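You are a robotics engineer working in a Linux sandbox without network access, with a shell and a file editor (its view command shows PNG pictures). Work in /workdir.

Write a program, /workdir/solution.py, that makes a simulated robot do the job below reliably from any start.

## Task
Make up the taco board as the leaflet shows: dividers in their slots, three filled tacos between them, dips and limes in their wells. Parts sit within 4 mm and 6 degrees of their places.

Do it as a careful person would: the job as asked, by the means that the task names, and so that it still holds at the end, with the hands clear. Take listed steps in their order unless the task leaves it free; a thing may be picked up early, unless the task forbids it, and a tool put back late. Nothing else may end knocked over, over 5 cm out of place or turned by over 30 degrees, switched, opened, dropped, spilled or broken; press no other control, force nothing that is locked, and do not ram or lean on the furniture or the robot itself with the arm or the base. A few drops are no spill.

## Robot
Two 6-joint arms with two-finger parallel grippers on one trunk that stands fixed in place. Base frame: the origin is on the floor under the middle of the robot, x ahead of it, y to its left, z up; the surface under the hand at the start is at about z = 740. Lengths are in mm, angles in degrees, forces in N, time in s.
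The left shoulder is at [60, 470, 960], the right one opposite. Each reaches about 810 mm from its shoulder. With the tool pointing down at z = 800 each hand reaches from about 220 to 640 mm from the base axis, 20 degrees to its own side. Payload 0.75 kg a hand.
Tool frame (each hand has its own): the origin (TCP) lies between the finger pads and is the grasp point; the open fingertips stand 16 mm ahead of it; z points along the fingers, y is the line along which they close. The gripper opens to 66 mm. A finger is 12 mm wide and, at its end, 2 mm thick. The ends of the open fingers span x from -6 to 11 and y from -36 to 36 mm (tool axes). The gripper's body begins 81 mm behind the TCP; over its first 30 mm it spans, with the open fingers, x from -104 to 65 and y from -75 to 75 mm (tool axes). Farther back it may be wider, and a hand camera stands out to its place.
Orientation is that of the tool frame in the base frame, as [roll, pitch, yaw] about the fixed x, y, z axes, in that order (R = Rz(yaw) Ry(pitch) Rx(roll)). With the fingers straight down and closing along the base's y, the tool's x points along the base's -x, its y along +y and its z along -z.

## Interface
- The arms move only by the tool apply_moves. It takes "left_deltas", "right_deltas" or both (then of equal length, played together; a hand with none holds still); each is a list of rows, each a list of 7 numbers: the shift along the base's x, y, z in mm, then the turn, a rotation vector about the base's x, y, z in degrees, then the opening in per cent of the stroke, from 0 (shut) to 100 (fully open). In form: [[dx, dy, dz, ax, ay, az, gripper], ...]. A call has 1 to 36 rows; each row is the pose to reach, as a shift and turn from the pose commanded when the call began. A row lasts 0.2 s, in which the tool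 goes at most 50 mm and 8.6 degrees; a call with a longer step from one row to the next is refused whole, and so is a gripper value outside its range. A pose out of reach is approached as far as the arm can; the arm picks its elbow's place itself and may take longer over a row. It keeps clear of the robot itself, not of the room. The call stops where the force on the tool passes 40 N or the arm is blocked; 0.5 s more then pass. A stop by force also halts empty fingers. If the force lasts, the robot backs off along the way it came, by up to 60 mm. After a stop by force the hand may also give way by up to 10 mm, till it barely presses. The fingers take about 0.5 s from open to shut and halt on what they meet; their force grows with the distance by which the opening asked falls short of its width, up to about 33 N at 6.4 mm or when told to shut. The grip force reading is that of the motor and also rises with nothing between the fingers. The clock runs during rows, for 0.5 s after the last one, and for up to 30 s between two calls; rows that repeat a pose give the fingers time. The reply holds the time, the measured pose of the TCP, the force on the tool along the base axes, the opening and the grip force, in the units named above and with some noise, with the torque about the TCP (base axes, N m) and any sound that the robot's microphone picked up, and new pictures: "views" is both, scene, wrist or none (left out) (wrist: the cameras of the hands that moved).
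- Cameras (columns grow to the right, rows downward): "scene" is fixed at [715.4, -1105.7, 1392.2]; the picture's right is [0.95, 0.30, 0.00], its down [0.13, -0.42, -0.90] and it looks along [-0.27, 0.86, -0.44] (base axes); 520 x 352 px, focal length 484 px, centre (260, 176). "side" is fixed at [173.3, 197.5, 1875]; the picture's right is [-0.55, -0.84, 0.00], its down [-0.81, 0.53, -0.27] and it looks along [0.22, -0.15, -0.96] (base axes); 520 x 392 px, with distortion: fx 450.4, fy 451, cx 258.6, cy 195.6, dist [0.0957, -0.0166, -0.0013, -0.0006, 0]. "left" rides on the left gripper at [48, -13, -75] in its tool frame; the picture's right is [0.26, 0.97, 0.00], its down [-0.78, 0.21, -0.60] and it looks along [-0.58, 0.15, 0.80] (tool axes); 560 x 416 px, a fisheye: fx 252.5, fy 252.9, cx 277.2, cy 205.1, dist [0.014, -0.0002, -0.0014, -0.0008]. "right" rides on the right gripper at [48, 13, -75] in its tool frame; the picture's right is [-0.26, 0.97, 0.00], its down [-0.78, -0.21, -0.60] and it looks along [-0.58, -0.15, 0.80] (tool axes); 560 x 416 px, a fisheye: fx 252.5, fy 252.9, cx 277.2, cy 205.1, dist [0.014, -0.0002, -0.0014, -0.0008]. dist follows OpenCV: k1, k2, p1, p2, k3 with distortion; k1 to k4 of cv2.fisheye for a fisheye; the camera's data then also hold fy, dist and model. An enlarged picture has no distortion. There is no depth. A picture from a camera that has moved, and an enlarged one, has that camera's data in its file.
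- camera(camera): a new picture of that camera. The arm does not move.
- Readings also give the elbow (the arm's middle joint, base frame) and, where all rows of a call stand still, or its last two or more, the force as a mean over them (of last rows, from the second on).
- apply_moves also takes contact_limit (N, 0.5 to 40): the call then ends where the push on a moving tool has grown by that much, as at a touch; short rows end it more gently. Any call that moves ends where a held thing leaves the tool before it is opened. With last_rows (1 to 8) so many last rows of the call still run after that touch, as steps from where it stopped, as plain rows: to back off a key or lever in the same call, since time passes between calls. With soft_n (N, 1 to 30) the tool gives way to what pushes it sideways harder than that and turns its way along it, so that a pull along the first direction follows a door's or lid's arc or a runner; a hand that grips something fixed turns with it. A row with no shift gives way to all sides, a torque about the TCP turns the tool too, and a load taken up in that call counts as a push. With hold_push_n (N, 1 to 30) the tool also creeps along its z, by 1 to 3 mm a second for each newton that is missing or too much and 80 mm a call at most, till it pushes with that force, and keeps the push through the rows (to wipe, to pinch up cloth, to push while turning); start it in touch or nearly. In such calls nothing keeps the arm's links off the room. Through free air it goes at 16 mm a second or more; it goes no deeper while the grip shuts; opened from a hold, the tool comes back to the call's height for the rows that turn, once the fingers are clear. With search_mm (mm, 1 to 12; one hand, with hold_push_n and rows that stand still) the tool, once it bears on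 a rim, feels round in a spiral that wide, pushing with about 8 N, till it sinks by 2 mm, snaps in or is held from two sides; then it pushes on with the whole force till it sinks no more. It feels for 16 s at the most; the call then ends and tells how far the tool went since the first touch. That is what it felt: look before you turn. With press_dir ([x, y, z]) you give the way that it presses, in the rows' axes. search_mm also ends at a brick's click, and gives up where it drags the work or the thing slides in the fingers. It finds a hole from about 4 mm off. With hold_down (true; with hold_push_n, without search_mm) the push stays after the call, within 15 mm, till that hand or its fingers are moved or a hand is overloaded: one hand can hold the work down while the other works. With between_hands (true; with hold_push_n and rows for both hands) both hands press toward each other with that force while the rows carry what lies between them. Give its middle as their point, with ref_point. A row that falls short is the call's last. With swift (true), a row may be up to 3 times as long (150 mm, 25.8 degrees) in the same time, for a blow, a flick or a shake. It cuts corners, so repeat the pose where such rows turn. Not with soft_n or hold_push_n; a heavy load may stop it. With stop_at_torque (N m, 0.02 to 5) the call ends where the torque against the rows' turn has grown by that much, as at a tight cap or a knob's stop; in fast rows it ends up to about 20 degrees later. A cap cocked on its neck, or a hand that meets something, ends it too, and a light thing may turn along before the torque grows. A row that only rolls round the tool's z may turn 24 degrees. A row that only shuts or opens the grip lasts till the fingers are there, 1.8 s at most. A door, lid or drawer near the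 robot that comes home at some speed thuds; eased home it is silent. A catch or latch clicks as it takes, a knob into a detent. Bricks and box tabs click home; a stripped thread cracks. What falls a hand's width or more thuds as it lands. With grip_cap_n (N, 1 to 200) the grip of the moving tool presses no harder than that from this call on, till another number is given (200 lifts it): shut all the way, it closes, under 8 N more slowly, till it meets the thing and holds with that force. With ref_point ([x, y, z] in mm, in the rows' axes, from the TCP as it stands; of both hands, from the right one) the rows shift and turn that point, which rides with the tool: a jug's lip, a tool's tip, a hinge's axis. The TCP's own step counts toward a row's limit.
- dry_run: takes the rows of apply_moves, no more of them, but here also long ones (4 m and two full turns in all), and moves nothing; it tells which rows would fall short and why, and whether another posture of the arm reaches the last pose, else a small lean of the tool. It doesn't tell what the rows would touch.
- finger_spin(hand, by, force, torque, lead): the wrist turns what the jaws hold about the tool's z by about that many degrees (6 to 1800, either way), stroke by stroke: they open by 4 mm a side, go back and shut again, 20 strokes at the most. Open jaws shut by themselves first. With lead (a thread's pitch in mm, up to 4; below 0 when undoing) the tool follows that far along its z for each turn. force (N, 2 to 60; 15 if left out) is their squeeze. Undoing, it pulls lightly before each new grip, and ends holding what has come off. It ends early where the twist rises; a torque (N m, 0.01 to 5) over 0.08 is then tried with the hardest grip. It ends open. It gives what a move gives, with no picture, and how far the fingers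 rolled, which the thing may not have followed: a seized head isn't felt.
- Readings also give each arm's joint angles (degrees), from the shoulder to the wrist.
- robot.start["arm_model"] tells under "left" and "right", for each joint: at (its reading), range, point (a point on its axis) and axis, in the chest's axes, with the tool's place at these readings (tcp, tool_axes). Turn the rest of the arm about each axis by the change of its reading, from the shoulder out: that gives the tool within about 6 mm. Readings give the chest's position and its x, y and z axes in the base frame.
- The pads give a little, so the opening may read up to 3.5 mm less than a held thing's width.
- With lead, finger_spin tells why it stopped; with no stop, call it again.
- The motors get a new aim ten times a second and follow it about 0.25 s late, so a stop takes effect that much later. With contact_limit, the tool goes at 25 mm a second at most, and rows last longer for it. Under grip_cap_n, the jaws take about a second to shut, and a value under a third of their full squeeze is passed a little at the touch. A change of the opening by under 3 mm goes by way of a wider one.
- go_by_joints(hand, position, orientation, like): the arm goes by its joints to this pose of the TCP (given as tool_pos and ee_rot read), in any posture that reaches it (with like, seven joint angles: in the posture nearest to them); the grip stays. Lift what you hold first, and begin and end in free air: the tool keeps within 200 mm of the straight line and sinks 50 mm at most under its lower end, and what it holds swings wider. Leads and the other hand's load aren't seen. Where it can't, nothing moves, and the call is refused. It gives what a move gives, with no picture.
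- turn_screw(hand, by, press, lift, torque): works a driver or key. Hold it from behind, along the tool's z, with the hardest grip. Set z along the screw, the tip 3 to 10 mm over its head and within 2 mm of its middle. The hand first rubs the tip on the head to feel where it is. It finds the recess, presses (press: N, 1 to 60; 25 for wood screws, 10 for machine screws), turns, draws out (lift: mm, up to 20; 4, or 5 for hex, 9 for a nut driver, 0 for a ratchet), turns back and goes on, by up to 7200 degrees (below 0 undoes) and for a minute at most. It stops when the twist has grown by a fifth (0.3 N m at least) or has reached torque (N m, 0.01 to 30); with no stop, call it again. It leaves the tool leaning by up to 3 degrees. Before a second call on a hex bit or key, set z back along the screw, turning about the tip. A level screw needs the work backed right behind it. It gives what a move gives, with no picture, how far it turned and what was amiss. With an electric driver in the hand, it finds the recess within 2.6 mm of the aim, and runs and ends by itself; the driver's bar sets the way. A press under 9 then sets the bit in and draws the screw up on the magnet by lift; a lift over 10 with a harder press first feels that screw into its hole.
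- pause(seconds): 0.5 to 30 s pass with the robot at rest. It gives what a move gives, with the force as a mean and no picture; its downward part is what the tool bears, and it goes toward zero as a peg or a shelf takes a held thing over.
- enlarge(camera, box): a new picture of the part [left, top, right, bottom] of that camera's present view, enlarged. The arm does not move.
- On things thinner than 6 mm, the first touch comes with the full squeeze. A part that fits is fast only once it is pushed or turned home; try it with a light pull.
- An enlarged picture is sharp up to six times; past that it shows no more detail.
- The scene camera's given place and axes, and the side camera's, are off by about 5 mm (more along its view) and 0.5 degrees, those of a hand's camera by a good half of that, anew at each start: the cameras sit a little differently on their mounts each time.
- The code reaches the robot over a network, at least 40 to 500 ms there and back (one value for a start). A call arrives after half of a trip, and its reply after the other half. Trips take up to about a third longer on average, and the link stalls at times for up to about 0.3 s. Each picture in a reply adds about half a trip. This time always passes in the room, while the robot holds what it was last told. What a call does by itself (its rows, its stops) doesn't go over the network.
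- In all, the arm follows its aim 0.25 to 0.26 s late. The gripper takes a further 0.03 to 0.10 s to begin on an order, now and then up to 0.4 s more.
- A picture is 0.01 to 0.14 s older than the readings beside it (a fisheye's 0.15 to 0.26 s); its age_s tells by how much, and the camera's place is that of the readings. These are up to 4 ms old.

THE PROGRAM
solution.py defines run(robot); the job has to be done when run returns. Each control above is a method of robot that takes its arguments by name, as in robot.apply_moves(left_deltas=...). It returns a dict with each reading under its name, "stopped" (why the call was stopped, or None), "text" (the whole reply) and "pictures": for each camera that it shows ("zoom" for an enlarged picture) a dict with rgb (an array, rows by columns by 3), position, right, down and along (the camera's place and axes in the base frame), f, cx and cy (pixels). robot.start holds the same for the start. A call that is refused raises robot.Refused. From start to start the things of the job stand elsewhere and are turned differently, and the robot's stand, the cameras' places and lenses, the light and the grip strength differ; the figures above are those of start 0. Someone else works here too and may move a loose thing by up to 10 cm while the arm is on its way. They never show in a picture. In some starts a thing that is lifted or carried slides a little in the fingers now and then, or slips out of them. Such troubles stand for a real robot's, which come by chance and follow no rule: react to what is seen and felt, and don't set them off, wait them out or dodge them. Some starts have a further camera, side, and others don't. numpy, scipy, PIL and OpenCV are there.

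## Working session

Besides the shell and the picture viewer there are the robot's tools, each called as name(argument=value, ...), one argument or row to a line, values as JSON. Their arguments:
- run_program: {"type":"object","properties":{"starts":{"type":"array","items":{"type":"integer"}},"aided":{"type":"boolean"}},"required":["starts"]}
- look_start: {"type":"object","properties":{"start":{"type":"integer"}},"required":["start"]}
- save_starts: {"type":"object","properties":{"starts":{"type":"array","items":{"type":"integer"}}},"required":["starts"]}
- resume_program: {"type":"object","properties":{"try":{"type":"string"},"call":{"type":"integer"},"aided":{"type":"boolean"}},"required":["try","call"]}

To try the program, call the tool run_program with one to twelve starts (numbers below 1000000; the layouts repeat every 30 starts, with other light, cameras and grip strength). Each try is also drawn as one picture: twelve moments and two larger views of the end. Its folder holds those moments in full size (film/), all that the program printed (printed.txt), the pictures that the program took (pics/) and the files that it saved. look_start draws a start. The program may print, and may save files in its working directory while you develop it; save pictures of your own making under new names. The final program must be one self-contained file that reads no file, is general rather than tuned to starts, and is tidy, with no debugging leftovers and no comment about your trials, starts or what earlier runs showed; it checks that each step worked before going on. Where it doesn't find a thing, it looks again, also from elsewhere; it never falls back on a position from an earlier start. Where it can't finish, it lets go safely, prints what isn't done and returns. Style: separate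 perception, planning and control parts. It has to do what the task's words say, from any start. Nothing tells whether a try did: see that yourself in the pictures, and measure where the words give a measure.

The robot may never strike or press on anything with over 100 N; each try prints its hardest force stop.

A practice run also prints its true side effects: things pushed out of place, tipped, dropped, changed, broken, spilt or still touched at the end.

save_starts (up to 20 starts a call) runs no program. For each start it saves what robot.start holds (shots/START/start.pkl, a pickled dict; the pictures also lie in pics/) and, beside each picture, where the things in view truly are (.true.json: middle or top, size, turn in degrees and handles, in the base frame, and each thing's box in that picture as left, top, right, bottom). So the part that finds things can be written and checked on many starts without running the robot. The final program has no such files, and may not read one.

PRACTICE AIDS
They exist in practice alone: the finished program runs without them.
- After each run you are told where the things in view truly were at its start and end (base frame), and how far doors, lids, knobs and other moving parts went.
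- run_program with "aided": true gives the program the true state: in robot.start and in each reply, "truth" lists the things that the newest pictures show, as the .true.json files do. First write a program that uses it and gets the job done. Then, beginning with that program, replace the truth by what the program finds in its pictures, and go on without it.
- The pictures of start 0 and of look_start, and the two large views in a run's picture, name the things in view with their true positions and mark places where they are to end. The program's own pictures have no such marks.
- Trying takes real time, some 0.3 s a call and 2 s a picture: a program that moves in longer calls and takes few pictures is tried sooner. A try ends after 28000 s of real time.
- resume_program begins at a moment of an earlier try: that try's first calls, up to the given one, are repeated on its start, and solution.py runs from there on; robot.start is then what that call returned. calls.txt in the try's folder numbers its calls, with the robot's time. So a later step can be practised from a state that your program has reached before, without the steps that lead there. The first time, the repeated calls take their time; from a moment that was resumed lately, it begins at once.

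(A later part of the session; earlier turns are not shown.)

run_program(
  starts=[33,34,57,91,90,49,32,37,39,42],
  aided=true,
)

```text
start 33: the program ran to its end; ended at 1687 s after 451 calls; force stops 0; side effects: none; picture: runs/016_start33/film.png
truly, at the start (base frame, mm): taco board middle [413.0, 101.0, 752.0], turned -84.0 degrees; taco divider middle [341.0, 505.0, 766.0], turned 102.0 degrees; taco divider middle [309.0, 458.0, 766.0], turned -90.0 degrees; taco divider middle [333.0, 395.0, 766.0], turned 79.0 degrees; taco divider middle [309.0, 338.0, 766.0], turned -90.0 degrees; stand-up shell middle [469.0, 513.0, 774.0], turned -90.0 degrees; taco meat portion middle [656.0, -209.0, 750.0], turned -25.0 degrees; cheese stick middle [320.0, -124.0, 750.0], turned -100.0 degrees; tomato slice middle [236.0, 199.0, 746.0], turned -167.0 degrees; stand-up shell middle [469.0, 428.0, 774.0], turned -90.0 degrees; taco meat portion middle [525.0, -315.0, 754.0], turned 0.0 degrees; cheese stick middle [379.0, -184.0, 750.0], turned -90.0 degrees; avocado slice middle [404.0, -418.0, 746.0], turned 44.0 degrees; stand-up shell middle [446.0, 331.0, 774.0], turned -92.0 degrees; taco meat portion middle [497.0, -240.0, 754.0], turned -90.0 degrees; cheese stick middle [379.0, -240.0, 750.0], turned -90.0 degrees
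truly, at the end (base frame, mm): taco board middle [413.0, 101.0, 752.0], turned -84.0 degrees; taco divider middle [438.0, 172.0, 776.0], turned 95.0 degrees; taco divider middle [445.0, 104.0, 776.0], turned -84.0 degrees; taco divider middle [433.0, 240.0, 776.0], turned 95.0 degrees; taco divider middle [452.0, 37.0, 776.0], turned -84.0 degrees; stand-up shell middle [436.0, 206.0, 794.0], turned -84.0 degrees; taco meat portion middle [451.0, 71.0, 777.0], turned -86.0 degrees; cheese stick middle [436.0, 206.0, 793.0], turned -84.0 degrees; tomato slice middle [452.0, 71.0, 805.0], turned -85.0 degrees; stand-up shell middle [443.0, 138.0, 794.0], turned -84.0 degrees; taco meat portion middle [443.0, 138.0, 777.0], turned 95.0 degrees; cheese stick middle [451.0, 70.0, 793.0], turned -84.0 degrees; avocado slice middle [442.0, 139.0, 805.0], turned -84.0 degrees; stand-up shell middle [454.0, 70.0, 794.0], turned -85.0 degrees; taco meat portion middle [435.0, 207.0, 777.0], turned 95.0 degrees; cheese stick middle [441.0, 138.0, 793.0], turned 94.0 degrees

start 34: the program ran to its end; ended at 1465 s after 347 calls; force stops 0; side effects: none; picture: runs/016_start34/film.png
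truly, at the start (base frame, mm): taco board middle [507.0, 212.0, 752.0], turned -90.0 degrees; taco divider middle [409.0, 618.0, 766.0], turned -90.0 degrees; taco divider middle [409.0, 558.0, 766.0], turned -90.0 degrees; taco divider middle [409.0, 498.0, 766.0], turned -90.0 degrees; taco divider middle [409.0, 438.0, 766.0], turned -90.0 degrees; stand-up shell middle [569.0, 613.0, 774.0], turned -90.0 degrees; taco meat portion middle [658.0, 62.0, 750.0], turned -179.0 degrees; cheese stick middle [479.0, -28.0, 750.0], turned -90.0 degrees; tomato slice middle [339.0, 144.0, 746.0], turned -168.0 degrees; stand-up shell middle [569.0, 528.0, 774.0], turned -90.0 degrees; taco meat portion middle [614.0, -40.0, 754.0], turned 61.0 degrees; cheese stick middle [479.0, -84.0, 750.0], turned -90.0 degrees; avocado slice middle [379.0, -84.0, 750.0], turned -90.0 degrees; stand-up shell middle [569.0, 443.0, 774.0], turned -90.0 degrees; taco meat portion middle [597.0, -140.0, 754.0], turned -90.0 degrees; cheese stick middle [479.0, -140.0, 750.0], turned -90.0 degrees
truly, at the end (base frame, mm): taco board middle [507.0, 212.0, 752.0], turned -90.0 degrees; taco divider middle [540.0, 212.0, 776.0], turned -90.0 degrees; taco divider middle [539.0, 279.0, 776.0], turned -90.0 degrees; taco divider middle [540.0, 144.0, 776.0], turned -90.0 degrees; taco divider middle [540.0, 348.0, 776.0], turned -90.0 degrees; stand-up shell middle [538.0, 179.0, 794.0], turned -87.0 degrees; taco meat portion middle [540.0, 244.0, 777.0], turned -89.0 degrees; cheese stick middle [479.0, -28.0, 750.0], turned -90.0 degrees; tomato slice middle [339.0, 144.0, 746.0], turned -168.0 degrees; stand-up shell middle [540.0, 245.0, 794.0], turned -89.0 degrees; taco meat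 portion middle [538.0, 314.0, 777.0], turned 90.0 degrees; cheese stick middle [479.0, -84.0, 750.0], turned -90.0 degrees; avocado slice middle [379.0, -84.0, 750.0], turned -90.0 degrees; stand-up shell middle [539.0, 313.0, 794.0], turned -90.0 degrees; taco meat portion middle [597.0, -140.0, 754.0], turned -90.0 degrees; cheese stick middle [479.0, -140.0, 750.0], turned -90.0 degrees

start 57: the program ran to its end; ended at 1031 s after 234 calls; force stops 0; side effects: none; picture: runs/016_start57/film.png
truly, at the start (base frame, mm): taco board middle [415.0, 148.0, 752.0], turned -93.0 degrees; taco divider middle [309.0, 568.0, 766.0], turned -90.0 degrees; taco divider middle [309.0, 508.0, 766.0], turned -90.0 degrees; taco divider middle [295.0, 444.0, 766.0], turned 144.0 degrees; taco divider middle [309.0, 388.0, 766.0], turned -90.0 degrees; stand-up shell middle [469.0, 563.0, 774.0], turned -90.0 degrees; taco meat portion middle [473.0, -232.0, 754.0], turned 94.0 degrees; cheese stick middle [234.0, 152.0, 746.0], turned -113.0 degrees; tomato slice middle [237.0, 76.0, 746.0], turned -104.0 degrees; stand-up shell middle [479.0, 462.0, 774.0], turned 93.0 degrees; taco meat portion middle [497.0, -134.0, 754.0], turned -90.0 degrees; cheese stick middle [238.0, -5.0, 746.0], turned 83.0 degrees; avocado slice middle [396.0, -198.0, 750.0], turned -180.0 degrees; stand-up shell middle [469.0, 393.0, 774.0], turned -90.0 degrees; taco meat portion middle [497.0, -190.0, 754.0], turned -90.0 degrees; cheese stick middle [198.0, -170.0, 746.0], turned -179.0 degrees
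truly, at the end (base frame, mm): taco board middle [415.0, 148.0, 752.0], turned -93.0 degrees; taco divider middle [447.0, 146.0, 776.0], turned -93.0 degrees; taco divider middle [456.0, 282.0, 776.0], turned -94.0 degrees; taco divider middle [444.0, 78.0, 776.0], turned 87.0 degrees; taco divider middle [452.0, 214.0, 776.0], turned -93.0 degrees; stand-up shell middle [446.0, 113.0, 794.0], turned -93.0 degrees; taco meat portion middle [454.0, 247.0, 777.0], turned 86.0 degrees; cheese stick middle [453.0, 248.0, 793.0], turned -93.0 degrees; tomato slice middle [237.0, 76.0, 746.0], turned -104.0 degrees; stand-up shell middle [450.0, 180.0, 794.0], turned 87.0 degrees; taco meat portion middle [445.0, 113.0, 777.0], turned -93.0 degrees; cheese stick middle [449.0, 179.0, 793.0], turned 87.0 degrees; avocado slice middle [396.0, -198.0, 750.0], turned -180.0 degrees; stand-up shell middle [453.0, 247.0, 794.0], turned -94.0 degrees; taco meat portion middle [449.0, 181.0, 777.0], turned -93.0 degrees; cheese stick middle [202.0, -310.0, 746.0], turned -178.0 degrees

start 91: the program ran to its end; ended at 1205 s after 320 calls; force stops 0; side effects: none; picture: runs/016_start91/film.png
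truly, at the start (base frame, mm): taco board middle [388.0, 161.0, 752.0], turned -91.0 degrees; taco divider middle [309.0, 568.0, 766.0], turned -90.0 degrees; taco divider middle [318.0, 510.0, 766.0], turned 83.0 degrees; taco divider middle [309.0, 448.0, 766.0], turned -90.0 degrees; taco divider middle [309.0, 388.0, 766.0], turned -90.0 degrees; stand-up shell middle [311.0, 662.0, 770.0], turned 99.0 degrees; taco meat portion middle [553.0, 126.0, 750.0], turned 175.0 degrees; cheese stick middle [217.0, 18.0, 746.0], turned 147.0 degrees; tomato slice middle [239.0, 266.0, 746.0], turned 17.0 degrees; stand-up shell middle [469.0, 478.0, 774.0], turned -90.0 degrees; taco meat portion middle [497.0, -134.0, 754.0], turned -90.0 degrees; cheese stick middle [379.0, -134.0, 750.0], turned -90.0 degrees; avocado slice middle [284.0, -95.0, 750.0], turned -154.0 degrees; stand-up shell middle [469.0, 393.0, 774.0], turned -90.0 degrees; taco meat portion middle [535.0, -233.0, 754.0], turned -26.0 degrees; cheese stick middle [379.0, -190.0, 750.0], turned -90.0 degrees
truly, at the end (base frame, mm): taco board middle [388.0, 161.0, 752.0], turned -91.0 degrees; taco divider middle [420.0, 92.0, 776.0], turned -91.0 degrees; taco divider middle [421.0, 160.0, 776.0], turned 89.0 degrees; taco divider middle [423.0, 228.0, 776.0], turned -91.0 degrees; taco divider middle [423.0, 296.0, 776.0], turned -91.0 degrees; stand-up shell middle [421.0, 125.0, 794.0], turned 89.0 degrees; taco meat portion middle [425.0, 263.0, 777.0], turned -91.0 degrees; cheese stick middle [423.0, 263.0, 793.0], turned -91.0 degrees; tomato slice middle [424.0, 263.0, 805.0], turned -91.0 degrees; stand-up shell middle [425.0, 264.0, 794.0], turned -91.0 degrees; taco meat portion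 middle [421.0, 124.0, 777.0], turned -91.0 degrees; cheese stick middle [422.0, 194.0, 793.0], turned -89.0 degrees; avocado slice middle [422.0, 194.0, 805.0], turned -92.0 degrees; stand-up shell middle [422.0, 194.0, 794.0], turned -91.0 degrees; taco meat portion middle [422.0, 195.0, 777.0], turned -92.0 degrees; cheese stick middle [421.0, 126.0, 793.0], turned -90.0 degrees

start 90: the program ran to its end; ended at 1496 s after 421 calls; force stops 0; side effects: none; picture: runs/016_start90/film.png
truly, at the start (base frame, mm): taco board middle [451.0, 95.0, 752.0], turned -89.0 degrees; taco divider middle [359.0, 518.0, 766.0], turned -90.0 degrees; taco divider middle [359.0, 458.0, 766.0], turned -90.0 degrees; taco divider middle [359.0, 398.0, 766.0], turned -90.0 degrees; taco divider middle [359.0, 338.0, 766.0], turned -90.0 degrees; stand-up shell middle [546.0, 505.0, 774.0], turned 86.0 degrees; taco meat portion middle [547.0, -128.0, 754.0], turned -90.0 degrees; cheese stick middle [310.0, 13.0, 746.0], turned 180.0 degrees; tomato slice middle [608.0, 63.0, 746.0], turned 175.0 degrees; stand-up shell middle [519.0, 428.0, 774.0], turned -90.0 degrees; taco meat portion middle [547.0, -184.0, 754.0], turned -90.0 degrees; cheese stick middle [381.0, -184.0, 750.0], turned 111.0 degrees; avocado slice middle [258.0, -74.0, 746.0], turned -9.0 degrees; stand-up shell middle [519.0, 343.0, 774.0], turned -90.0 degrees; taco meat portion middle [547.0, -240.0, 754.0], turned -90.0 degrees; cheese stick middle [406.0, -309.0, 750.0], turned 27.0 degrees
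truly, at the end (base frame, mm): taco board middle [442.0, 135.0, 752.0], turned -85.0 degrees; taco divider middle [475.0, 137.0, 776.0], turned -85.0 degrees; taco divider middle [464.0, 272.0, 776.0], turned -85.0 degrees; taco divider middle [470.0, 205.0, 776.0], turned -85.0 degrees; taco divider middle [480.0, 69.0, 776.0], turned -86.0 degrees; stand-up shell middle [467.0, 239.0, 794.0], turned 95.0 degrees; taco meat portion middle [478.0, 103.0, 777.0], turned -84.0 degrees; cheese stick middle [465.0, 238.0, 793.0], turned -84.0 degrees; tomato slice middle [476.0, 101.0, 804.0], turned -85.0 degrees; stand-up shell middle [474.0, 170.0, 794.0], turned -85.0 degrees; taco meat portion middle [468.0, 239.0, 777.0], turned 94.0 degrees; cheese stick middle [473.0, 170.0, 793.0], turned 89.0 degrees; avocado slice middle [472.0, 170.0, 805.0], turned -85.0 degrees; stand-up shell middle [478.0, 103.0, 794.0], turned -85.0 degrees; taco meat portion middle [474.0, 169.0, 777.0], turned 95.0 degrees; cheese stick middle [477.0, 102.0, 793.0], turned 96.0 degrees

start 49: the program ran to its end; ended at 1507 s after 356 calls; force stops 0; side effects: none; picture: runs/016_start49/film.png
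truly, at the start (base frame, mm): taco board middle [429.0, 100.0, 752.0], turned -93.0 degrees; taco divider middle [359.0, 518.0, 766.0], turned -90.0 degrees; taco divider middle [359.0, 458.0, 766.0], turned -90.0 degrees; taco divider middle [359.0, 398.0, 766.0], turned -90.0 degrees; taco divider middle [359.0, 338.0, 766.0], turned -90.0 degrees; stand-up shell middle [480.0, 527.0, 774.0], turned -90.0 degrees; taco meat portion middle [562.0, -113.0, 754.0], turned 101.0 degrees; cheese stick middle [547.0, -181.0, 750.0], turned -90.0 degrees; tomato slice middle [271.0, 50.0, 746.0], turned -23.0 degrees; stand-up shell middle [584.0, 494.0, 774.0], turned 4.0 degrees; taco meat portion middle [710.0, -181.0, 750.0], turned 24.0 degrees; cheese stick middle [429.0, -184.0, 750.0], turned -90.0 degrees; avocado slice middle [340.0, -139.0, 750.0], turned 174.0 degrees; stand-up shell middle [497.0, 341.0, 774.0], turned 55.0 degrees; taco meat portion middle [541.0, -280.0, 754.0], turned 2.0 degrees; cheese stick middle [429.0, -240.0, 750.0], turned -90.0 degrees
truly, at the end (base frame, mm): taco board middle [429.0, 100.0, 752.0], turned -93.0 degrees; taco divider middle [462.0, 98.0, 776.0], turned -93.0 degrees; taco divider middle [469.0, 234.0, 776.0], turned -93.0 degrees; taco divider middle [465.0, 166.0, 776.0], turned -93.0 degrees; taco divider middle [457.0, 31.0, 776.0], turned -94.0 degrees; stand-up shell middle [469.0, 201.0, 794.0], turned -93.0 degrees; taco meat portion middle [463.0, 132.0, 777.0], turned -94.0 degrees; cheese stick middle [468.0, 201.0, 793.0], turned -93.0 degrees; tomato slice middle [468.0, 200.0, 805.0], turned -93.0 degrees; stand-up shell middle [461.0, 64.0, 794.0], turned -93.0 degrees; taco meat portion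 middle [459.0, 64.0, 777.0], turned -93.0 degrees; cheese stick middle [463.0, 132.0, 793.0], turned -93.0 degrees; avocado slice middle [463.0, 133.0, 805.0], turned -92.0 degrees; stand-up shell middle [464.0, 132.0, 794.0], turned 87.0 degrees; taco meat portion middle [467.0, 201.0, 777.0], turned -92.0 degrees; cheese stick middle [460.0, 62.0, 793.0], turned -91.0 degrees

start 32: the program ran to its end; ended at 1482 s after 429 calls; force stops 0; side effects: none; picture: runs/016_start32/film.png
truly, at the start (base frame, mm): taco board middle [535.0, 106.0, 752.0], turned -91.0 degrees; taco divider middle [427.0, 501.0, 766.0], turned -74.0 degrees; taco divider middle [409.0, 458.0, 766.0], turned -90.0 degrees; taco divider middle [409.0, 398.0, 766.0], turned -90.0 degrees; taco divider middle [409.0, 338.0, 766.0], turned -90.0 degrees; stand-up shell middle [569.0, 513.0, 774.0], turned -90.0 degrees; taco meat portion middle [621.0, -135.0, 754.0], turned -92.0 degrees; cheese stick middle [479.0, -128.0, 750.0], turned -90.0 degrees; tomato slice middle [347.0, 98.0, 746.0], turned -149.0 degrees; stand-up shell middle [569.0, 428.0, 774.0], turned -90.0 degrees; taco meat portion middle [597.0, -184.0, 754.0], turned -90.0 degrees; cheese stick middle [460.0, -177.0, 750.0], turned 86.0 degrees; avocado slice middle [386.0, -209.0, 750.0], turned -176.0 degrees; stand-up shell middle [569.0, 343.0, 774.0], turned -90.0 degrees; taco meat portion middle [735.0, -248.0, 750.0], turned -172.0 degrees; cheese stick middle [479.0, -240.0, 750.0], turned -90.0 degrees
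truly, at the end (base frame, mm): taco board middle [535.0, 106.0, 752.0], turned -91.0 degrees; taco divider middle [569.0, 105.0, 776.0], turned 89.0 degrees; taco divider middle [568.0, 37.0, 776.0], turned 89.0 degrees; taco divider middle [570.0, 241.0, 776.0], turned -91.0 degrees; taco divider middle [570.0, 173.0, 776.0], turned -91.0 degrees; stand-up shell middle [570.0, 207.0, 794.0], turned -91.0 degrees; taco meat portion middle [567.0, 139.0, 777.0], turned 90.0 degrees; cheese stick middle [565.0, 74.0, 793.0], turned 89.0 degrees; tomato slice middle [570.0, 207.0, 805.0], turned -91.0 degrees; stand-up shell middle [569.0, 140.0, 794.0], turned -91.0 degrees; taco meat portion middle [568.0, 208.0, 777.0], turned 88.0 degrees; cheese stick middle [568.0, 140.0, 793.0], turned -91.0 degrees; avocado slice middle [568.0, 140.0, 805.0], turned -91.0 degrees; stand-up shell middle [567.0, 72.0, 794.0], turned -91.0 degrees; taco meat portion middle [568.0, 70.0, 777.0], turned -91.0 degrees; cheese stick middle [569.0, 208.0, 793.0], turned 89.0 degrees

start 37: the program ran to its end; ended at 1129 s after 322 calls; force stops 0; side effects: none; picture: runs/016_start37/film.png
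truly, at the start (base frame, mm): taco board middle [399.0, 41.0, 752.0], turned -91.0 degrees; taco divider middle [295.0, 465.0, 766.0], turned -89.0 degrees; taco divider middle [285.0, 408.0, 766.0], turned -32.0 degrees; taco divider middle [298.0, 345.0, 766.0], turned -89.0 degrees; taco divider middle [299.0, 285.0, 766.0], turned -89.0 degrees; stand-up shell middle [340.0, 539.0, 770.0], turned 91.0 degrees; taco meat portion middle [503.0, -219.0, 754.0], turned 67.0 degrees; cheese stick middle [379.0, -178.0, 750.0], turned -90.0 degrees; tomato slice middle [267.0, -432.0, 746.0], turned 112.0 degrees; stand-up shell middle [424.0, 395.0, 774.0], turned 93.0 degrees; taco meat portion middle [618.0, -246.0, 750.0], turned -163.0 degrees; cheese stick middle [391.0, -241.0, 750.0], turned -42.0 degrees; avocado slice middle [279.0, -234.0, 750.0], turned -90.0 degrees; stand-up shell middle [459.0, 294.0, 774.0], turned -89.0 degrees; taco meat portion middle [552.0, 15.0, 750.0], turned -12.0 degrees; cheese stick middle [224.0, -87.0, 746.0], turned 133.0 degrees
truly, at the end (base frame, mm): taco board middle [399.0, 41.0, 752.0], turned -91.0 degrees; taco divider middle [431.0, -27.0, 776.0], turned 89.0 degrees; taco divider middle [431.0, 40.0, 776.0], turned -91.0 degrees; taco divider middle [434.0, 176.0, 776.0], turned -91.0 degrees; taco divider middle [433.0, 108.0, 776.0], turned -91.0 degrees; stand-up shell middle [431.0, 6.0, 794.0], turned 89.0 degrees; taco meat portion middle [434.0, 144.0, 777.0], turned -90.0 degrees; cheese stick middle [433.0, 75.0, 793.0], turned -95.0 degrees; tomato slice middle [431.0, 6.0, 805.0], turned -91.0 degrees; stand-up shell middle [434.0, 143.0, 794.0], turned 89.0 degrees; taco meat portion middle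 [430.0, 8.0, 777.0], turned -92.0 degrees; cheese stick middle [431.0, 5.0, 793.0], turned -92.0 degrees; avocado slice middle [433.0, 76.0, 805.0], turned -91.0 degrees; stand-up shell middle [434.0, 75.0, 794.0], turned -91.0 degrees; taco meat portion middle [435.0, 73.0, 777.0], turned -91.0 degrees; cheese stick middle [434.0, 141.0, 793.0], turned -91.0 degrees

start 39: the program ran to its end; ended at 906 s after 207 calls; force stops 0; side effects: none; picture: runs/016_start39/film.png
truly, at the start (base frame, mm): taco board middle [513.0, 43.0, 752.0], turned -92.0 degrees; taco divider middle [433.0, 468.0, 766.0], turned -145.0 degrees; taco divider middle [409.0, 408.0, 766.0], turned -90.0 degrees; taco divider middle [409.0, 348.0, 766.0], turned -90.0 degrees; taco divider middle [409.0, 288.0, 766.0], turned -90.0 degrees; stand-up shell middle [569.0, 463.0, 774.0], turned -90.0 degrees; taco meat portion middle [597.0, -178.0, 754.0], turned -90.0 degrees; cheese stick middle [497.0, -191.0, 750.0], turned -137.0 degrees; tomato slice middle [335.0, -99.0, 746.0], turned -24.0 degrees; stand-up shell middle [569.0, 378.0, 774.0], turned -90.0 degrees; taco meat portion middle [597.0, -234.0, 754.0], turned -90.0 degrees; cheese stick middle [388.0, -477.0, 746.0], turned -132.0 degrees; avocado slice middle [311.0, -289.0, 746.0], turned 7.0 degrees; stand-up shell middle [332.0, 124.0, 770.0], turned 19.0 degrees; taco meat portion middle [597.0, -290.0, 754.0], turned -90.0 degrees; cheese stick middle [479.0, -290.0, 750.0], turned -90.0 degrees
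truly, at the end (base frame, mm): taco board middle [513.0, 43.0, 752.0], turned -92.0 degrees; taco divider middle [546.0, 42.0, 776.0], turned -92.0 degrees; taco divider middle [348.0, -3.0, 762.0], turned 179.0 degrees; taco divider middle [549.0, 110.0, 776.0], turned -92.0 degrees; taco divider middle [553.0, 177.0, 776.0], turned -92.0 degrees; stand-up shell middle [569.0, 463.0, 774.0], turned -90.0 degrees; taco meat portion middle [597.0, -178.0, 754.0], turned -90.0 degrees; cheese stick middle [497.0, -191.0, 750.0], turned -137.0 degrees; tomato slice middle [335.0, -99.0, 746.0], turned -24.0 degrees; stand-up shell middle [569.0, 378.0, 774.0], turned -90.0 degrees; taco meat portion middle [597.0, -234.0, 754.0], turned -90.0 degrees; cheese stick middle [388.0, -477.0, 746.0], turned -132.0 degrees; avocado slice middle [311.0, -289.0, 746.0], turned 7.0 degrees; stand-up shell middle [332.0, 124.0, 770.0], turned 19.0 degrees; taco meat portion middle [597.0, -290.0, 754.0], turned -90.0 degrees; cheese stick middle [479.0, -290.0, 750.0], turned -90.0 degrees

start 42: the program ran to its end; ended at 1663 s after 489 calls; force stops 0; side effects: none; picture: runs/016_start42/film.png
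truly, at the start (base frame, mm): taco board middle [424.0, 98.0, 752.0], turned -90.0 degrees; taco divider middle [359.0, 518.0, 766.0], turned -90.0 degrees; taco divider middle [359.0, 458.0, 766.0], turned -90.0 degrees; taco divider middle [359.0, 398.0, 766.0], turned -90.0 degrees; taco divider middle [390.0, 327.0, 766.0], turned -74.0 degrees; stand-up shell middle [519.0, 513.0, 774.0], turned -90.0 degrees; taco meat portion middle [596.0, -164.0, 754.0], turned 180.0 degrees; cheese stick middle [348.0, -416.0, 746.0], turned -33.0 degrees; tomato slice middle [267.0, -59.0, 746.0], turned 80.0 degrees; stand-up shell middle [337.0, 631.0, 770.0], turned 124.0 degrees; taco meat portion middle [611.0, 28.0, 750.0], turned -8.0 degrees; cheese stick middle [429.0, -184.0, 750.0], turned -90.0 degrees; avocado slice middle [329.0, -184.0, 750.0], turned -90.0 degrees; stand-up shell middle [519.0, 343.0, 774.0], turned -90.0 degrees; taco meat portion middle [535.0, -233.0, 754.0], turned -179.0 degrees; cheese stick middle [370.0, -126.0, 750.0], turned -99.0 degrees
truly, at the end (base frame, mm): taco board middle [424.0, 98.0, 752.0], turned -90.0 degrees; taco divider middle [456.0, 234.0, 776.0], turned -90.0 degrees; taco divider middle [458.0, 166.0, 776.0], turned -90.0 degrees; taco divider middle [458.0, 98.0, 776.0], turned -89.0 degrees; taco divider middle [458.0, 31.0, 776.0], turned -90.0 degrees; stand-up shell middle [457.0, 201.0, 794.0], turned -89.0 degrees; taco meat portion middle [456.0, 135.0, 777.0], turned 90.0 degrees; cheese stick middle [458.0, 64.0, 793.0], turned -91.0 degrees; tomato slice middle [456.0, 201.0, 805.0], turned -91.0 degrees; stand-up shell middle [458.0, 64.0, 794.0], turned 90.0 degrees; taco meat portion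 middle [458.0, 64.0, 777.0], turned 90.0 degrees; cheese stick middle [458.0, 204.0, 793.0], turned -90.0 degrees; avocado slice middle [457.0, 132.0, 805.0], turned -90.0 degrees; stand-up shell middle [457.0, 133.0, 794.0], turned -90.0 degrees; taco meat portion middle [457.0, 202.0, 777.0], turned 91.0 degrees; cheese stick middle [455.0, 132.0, 793.0], turned -91.0 degrees
```

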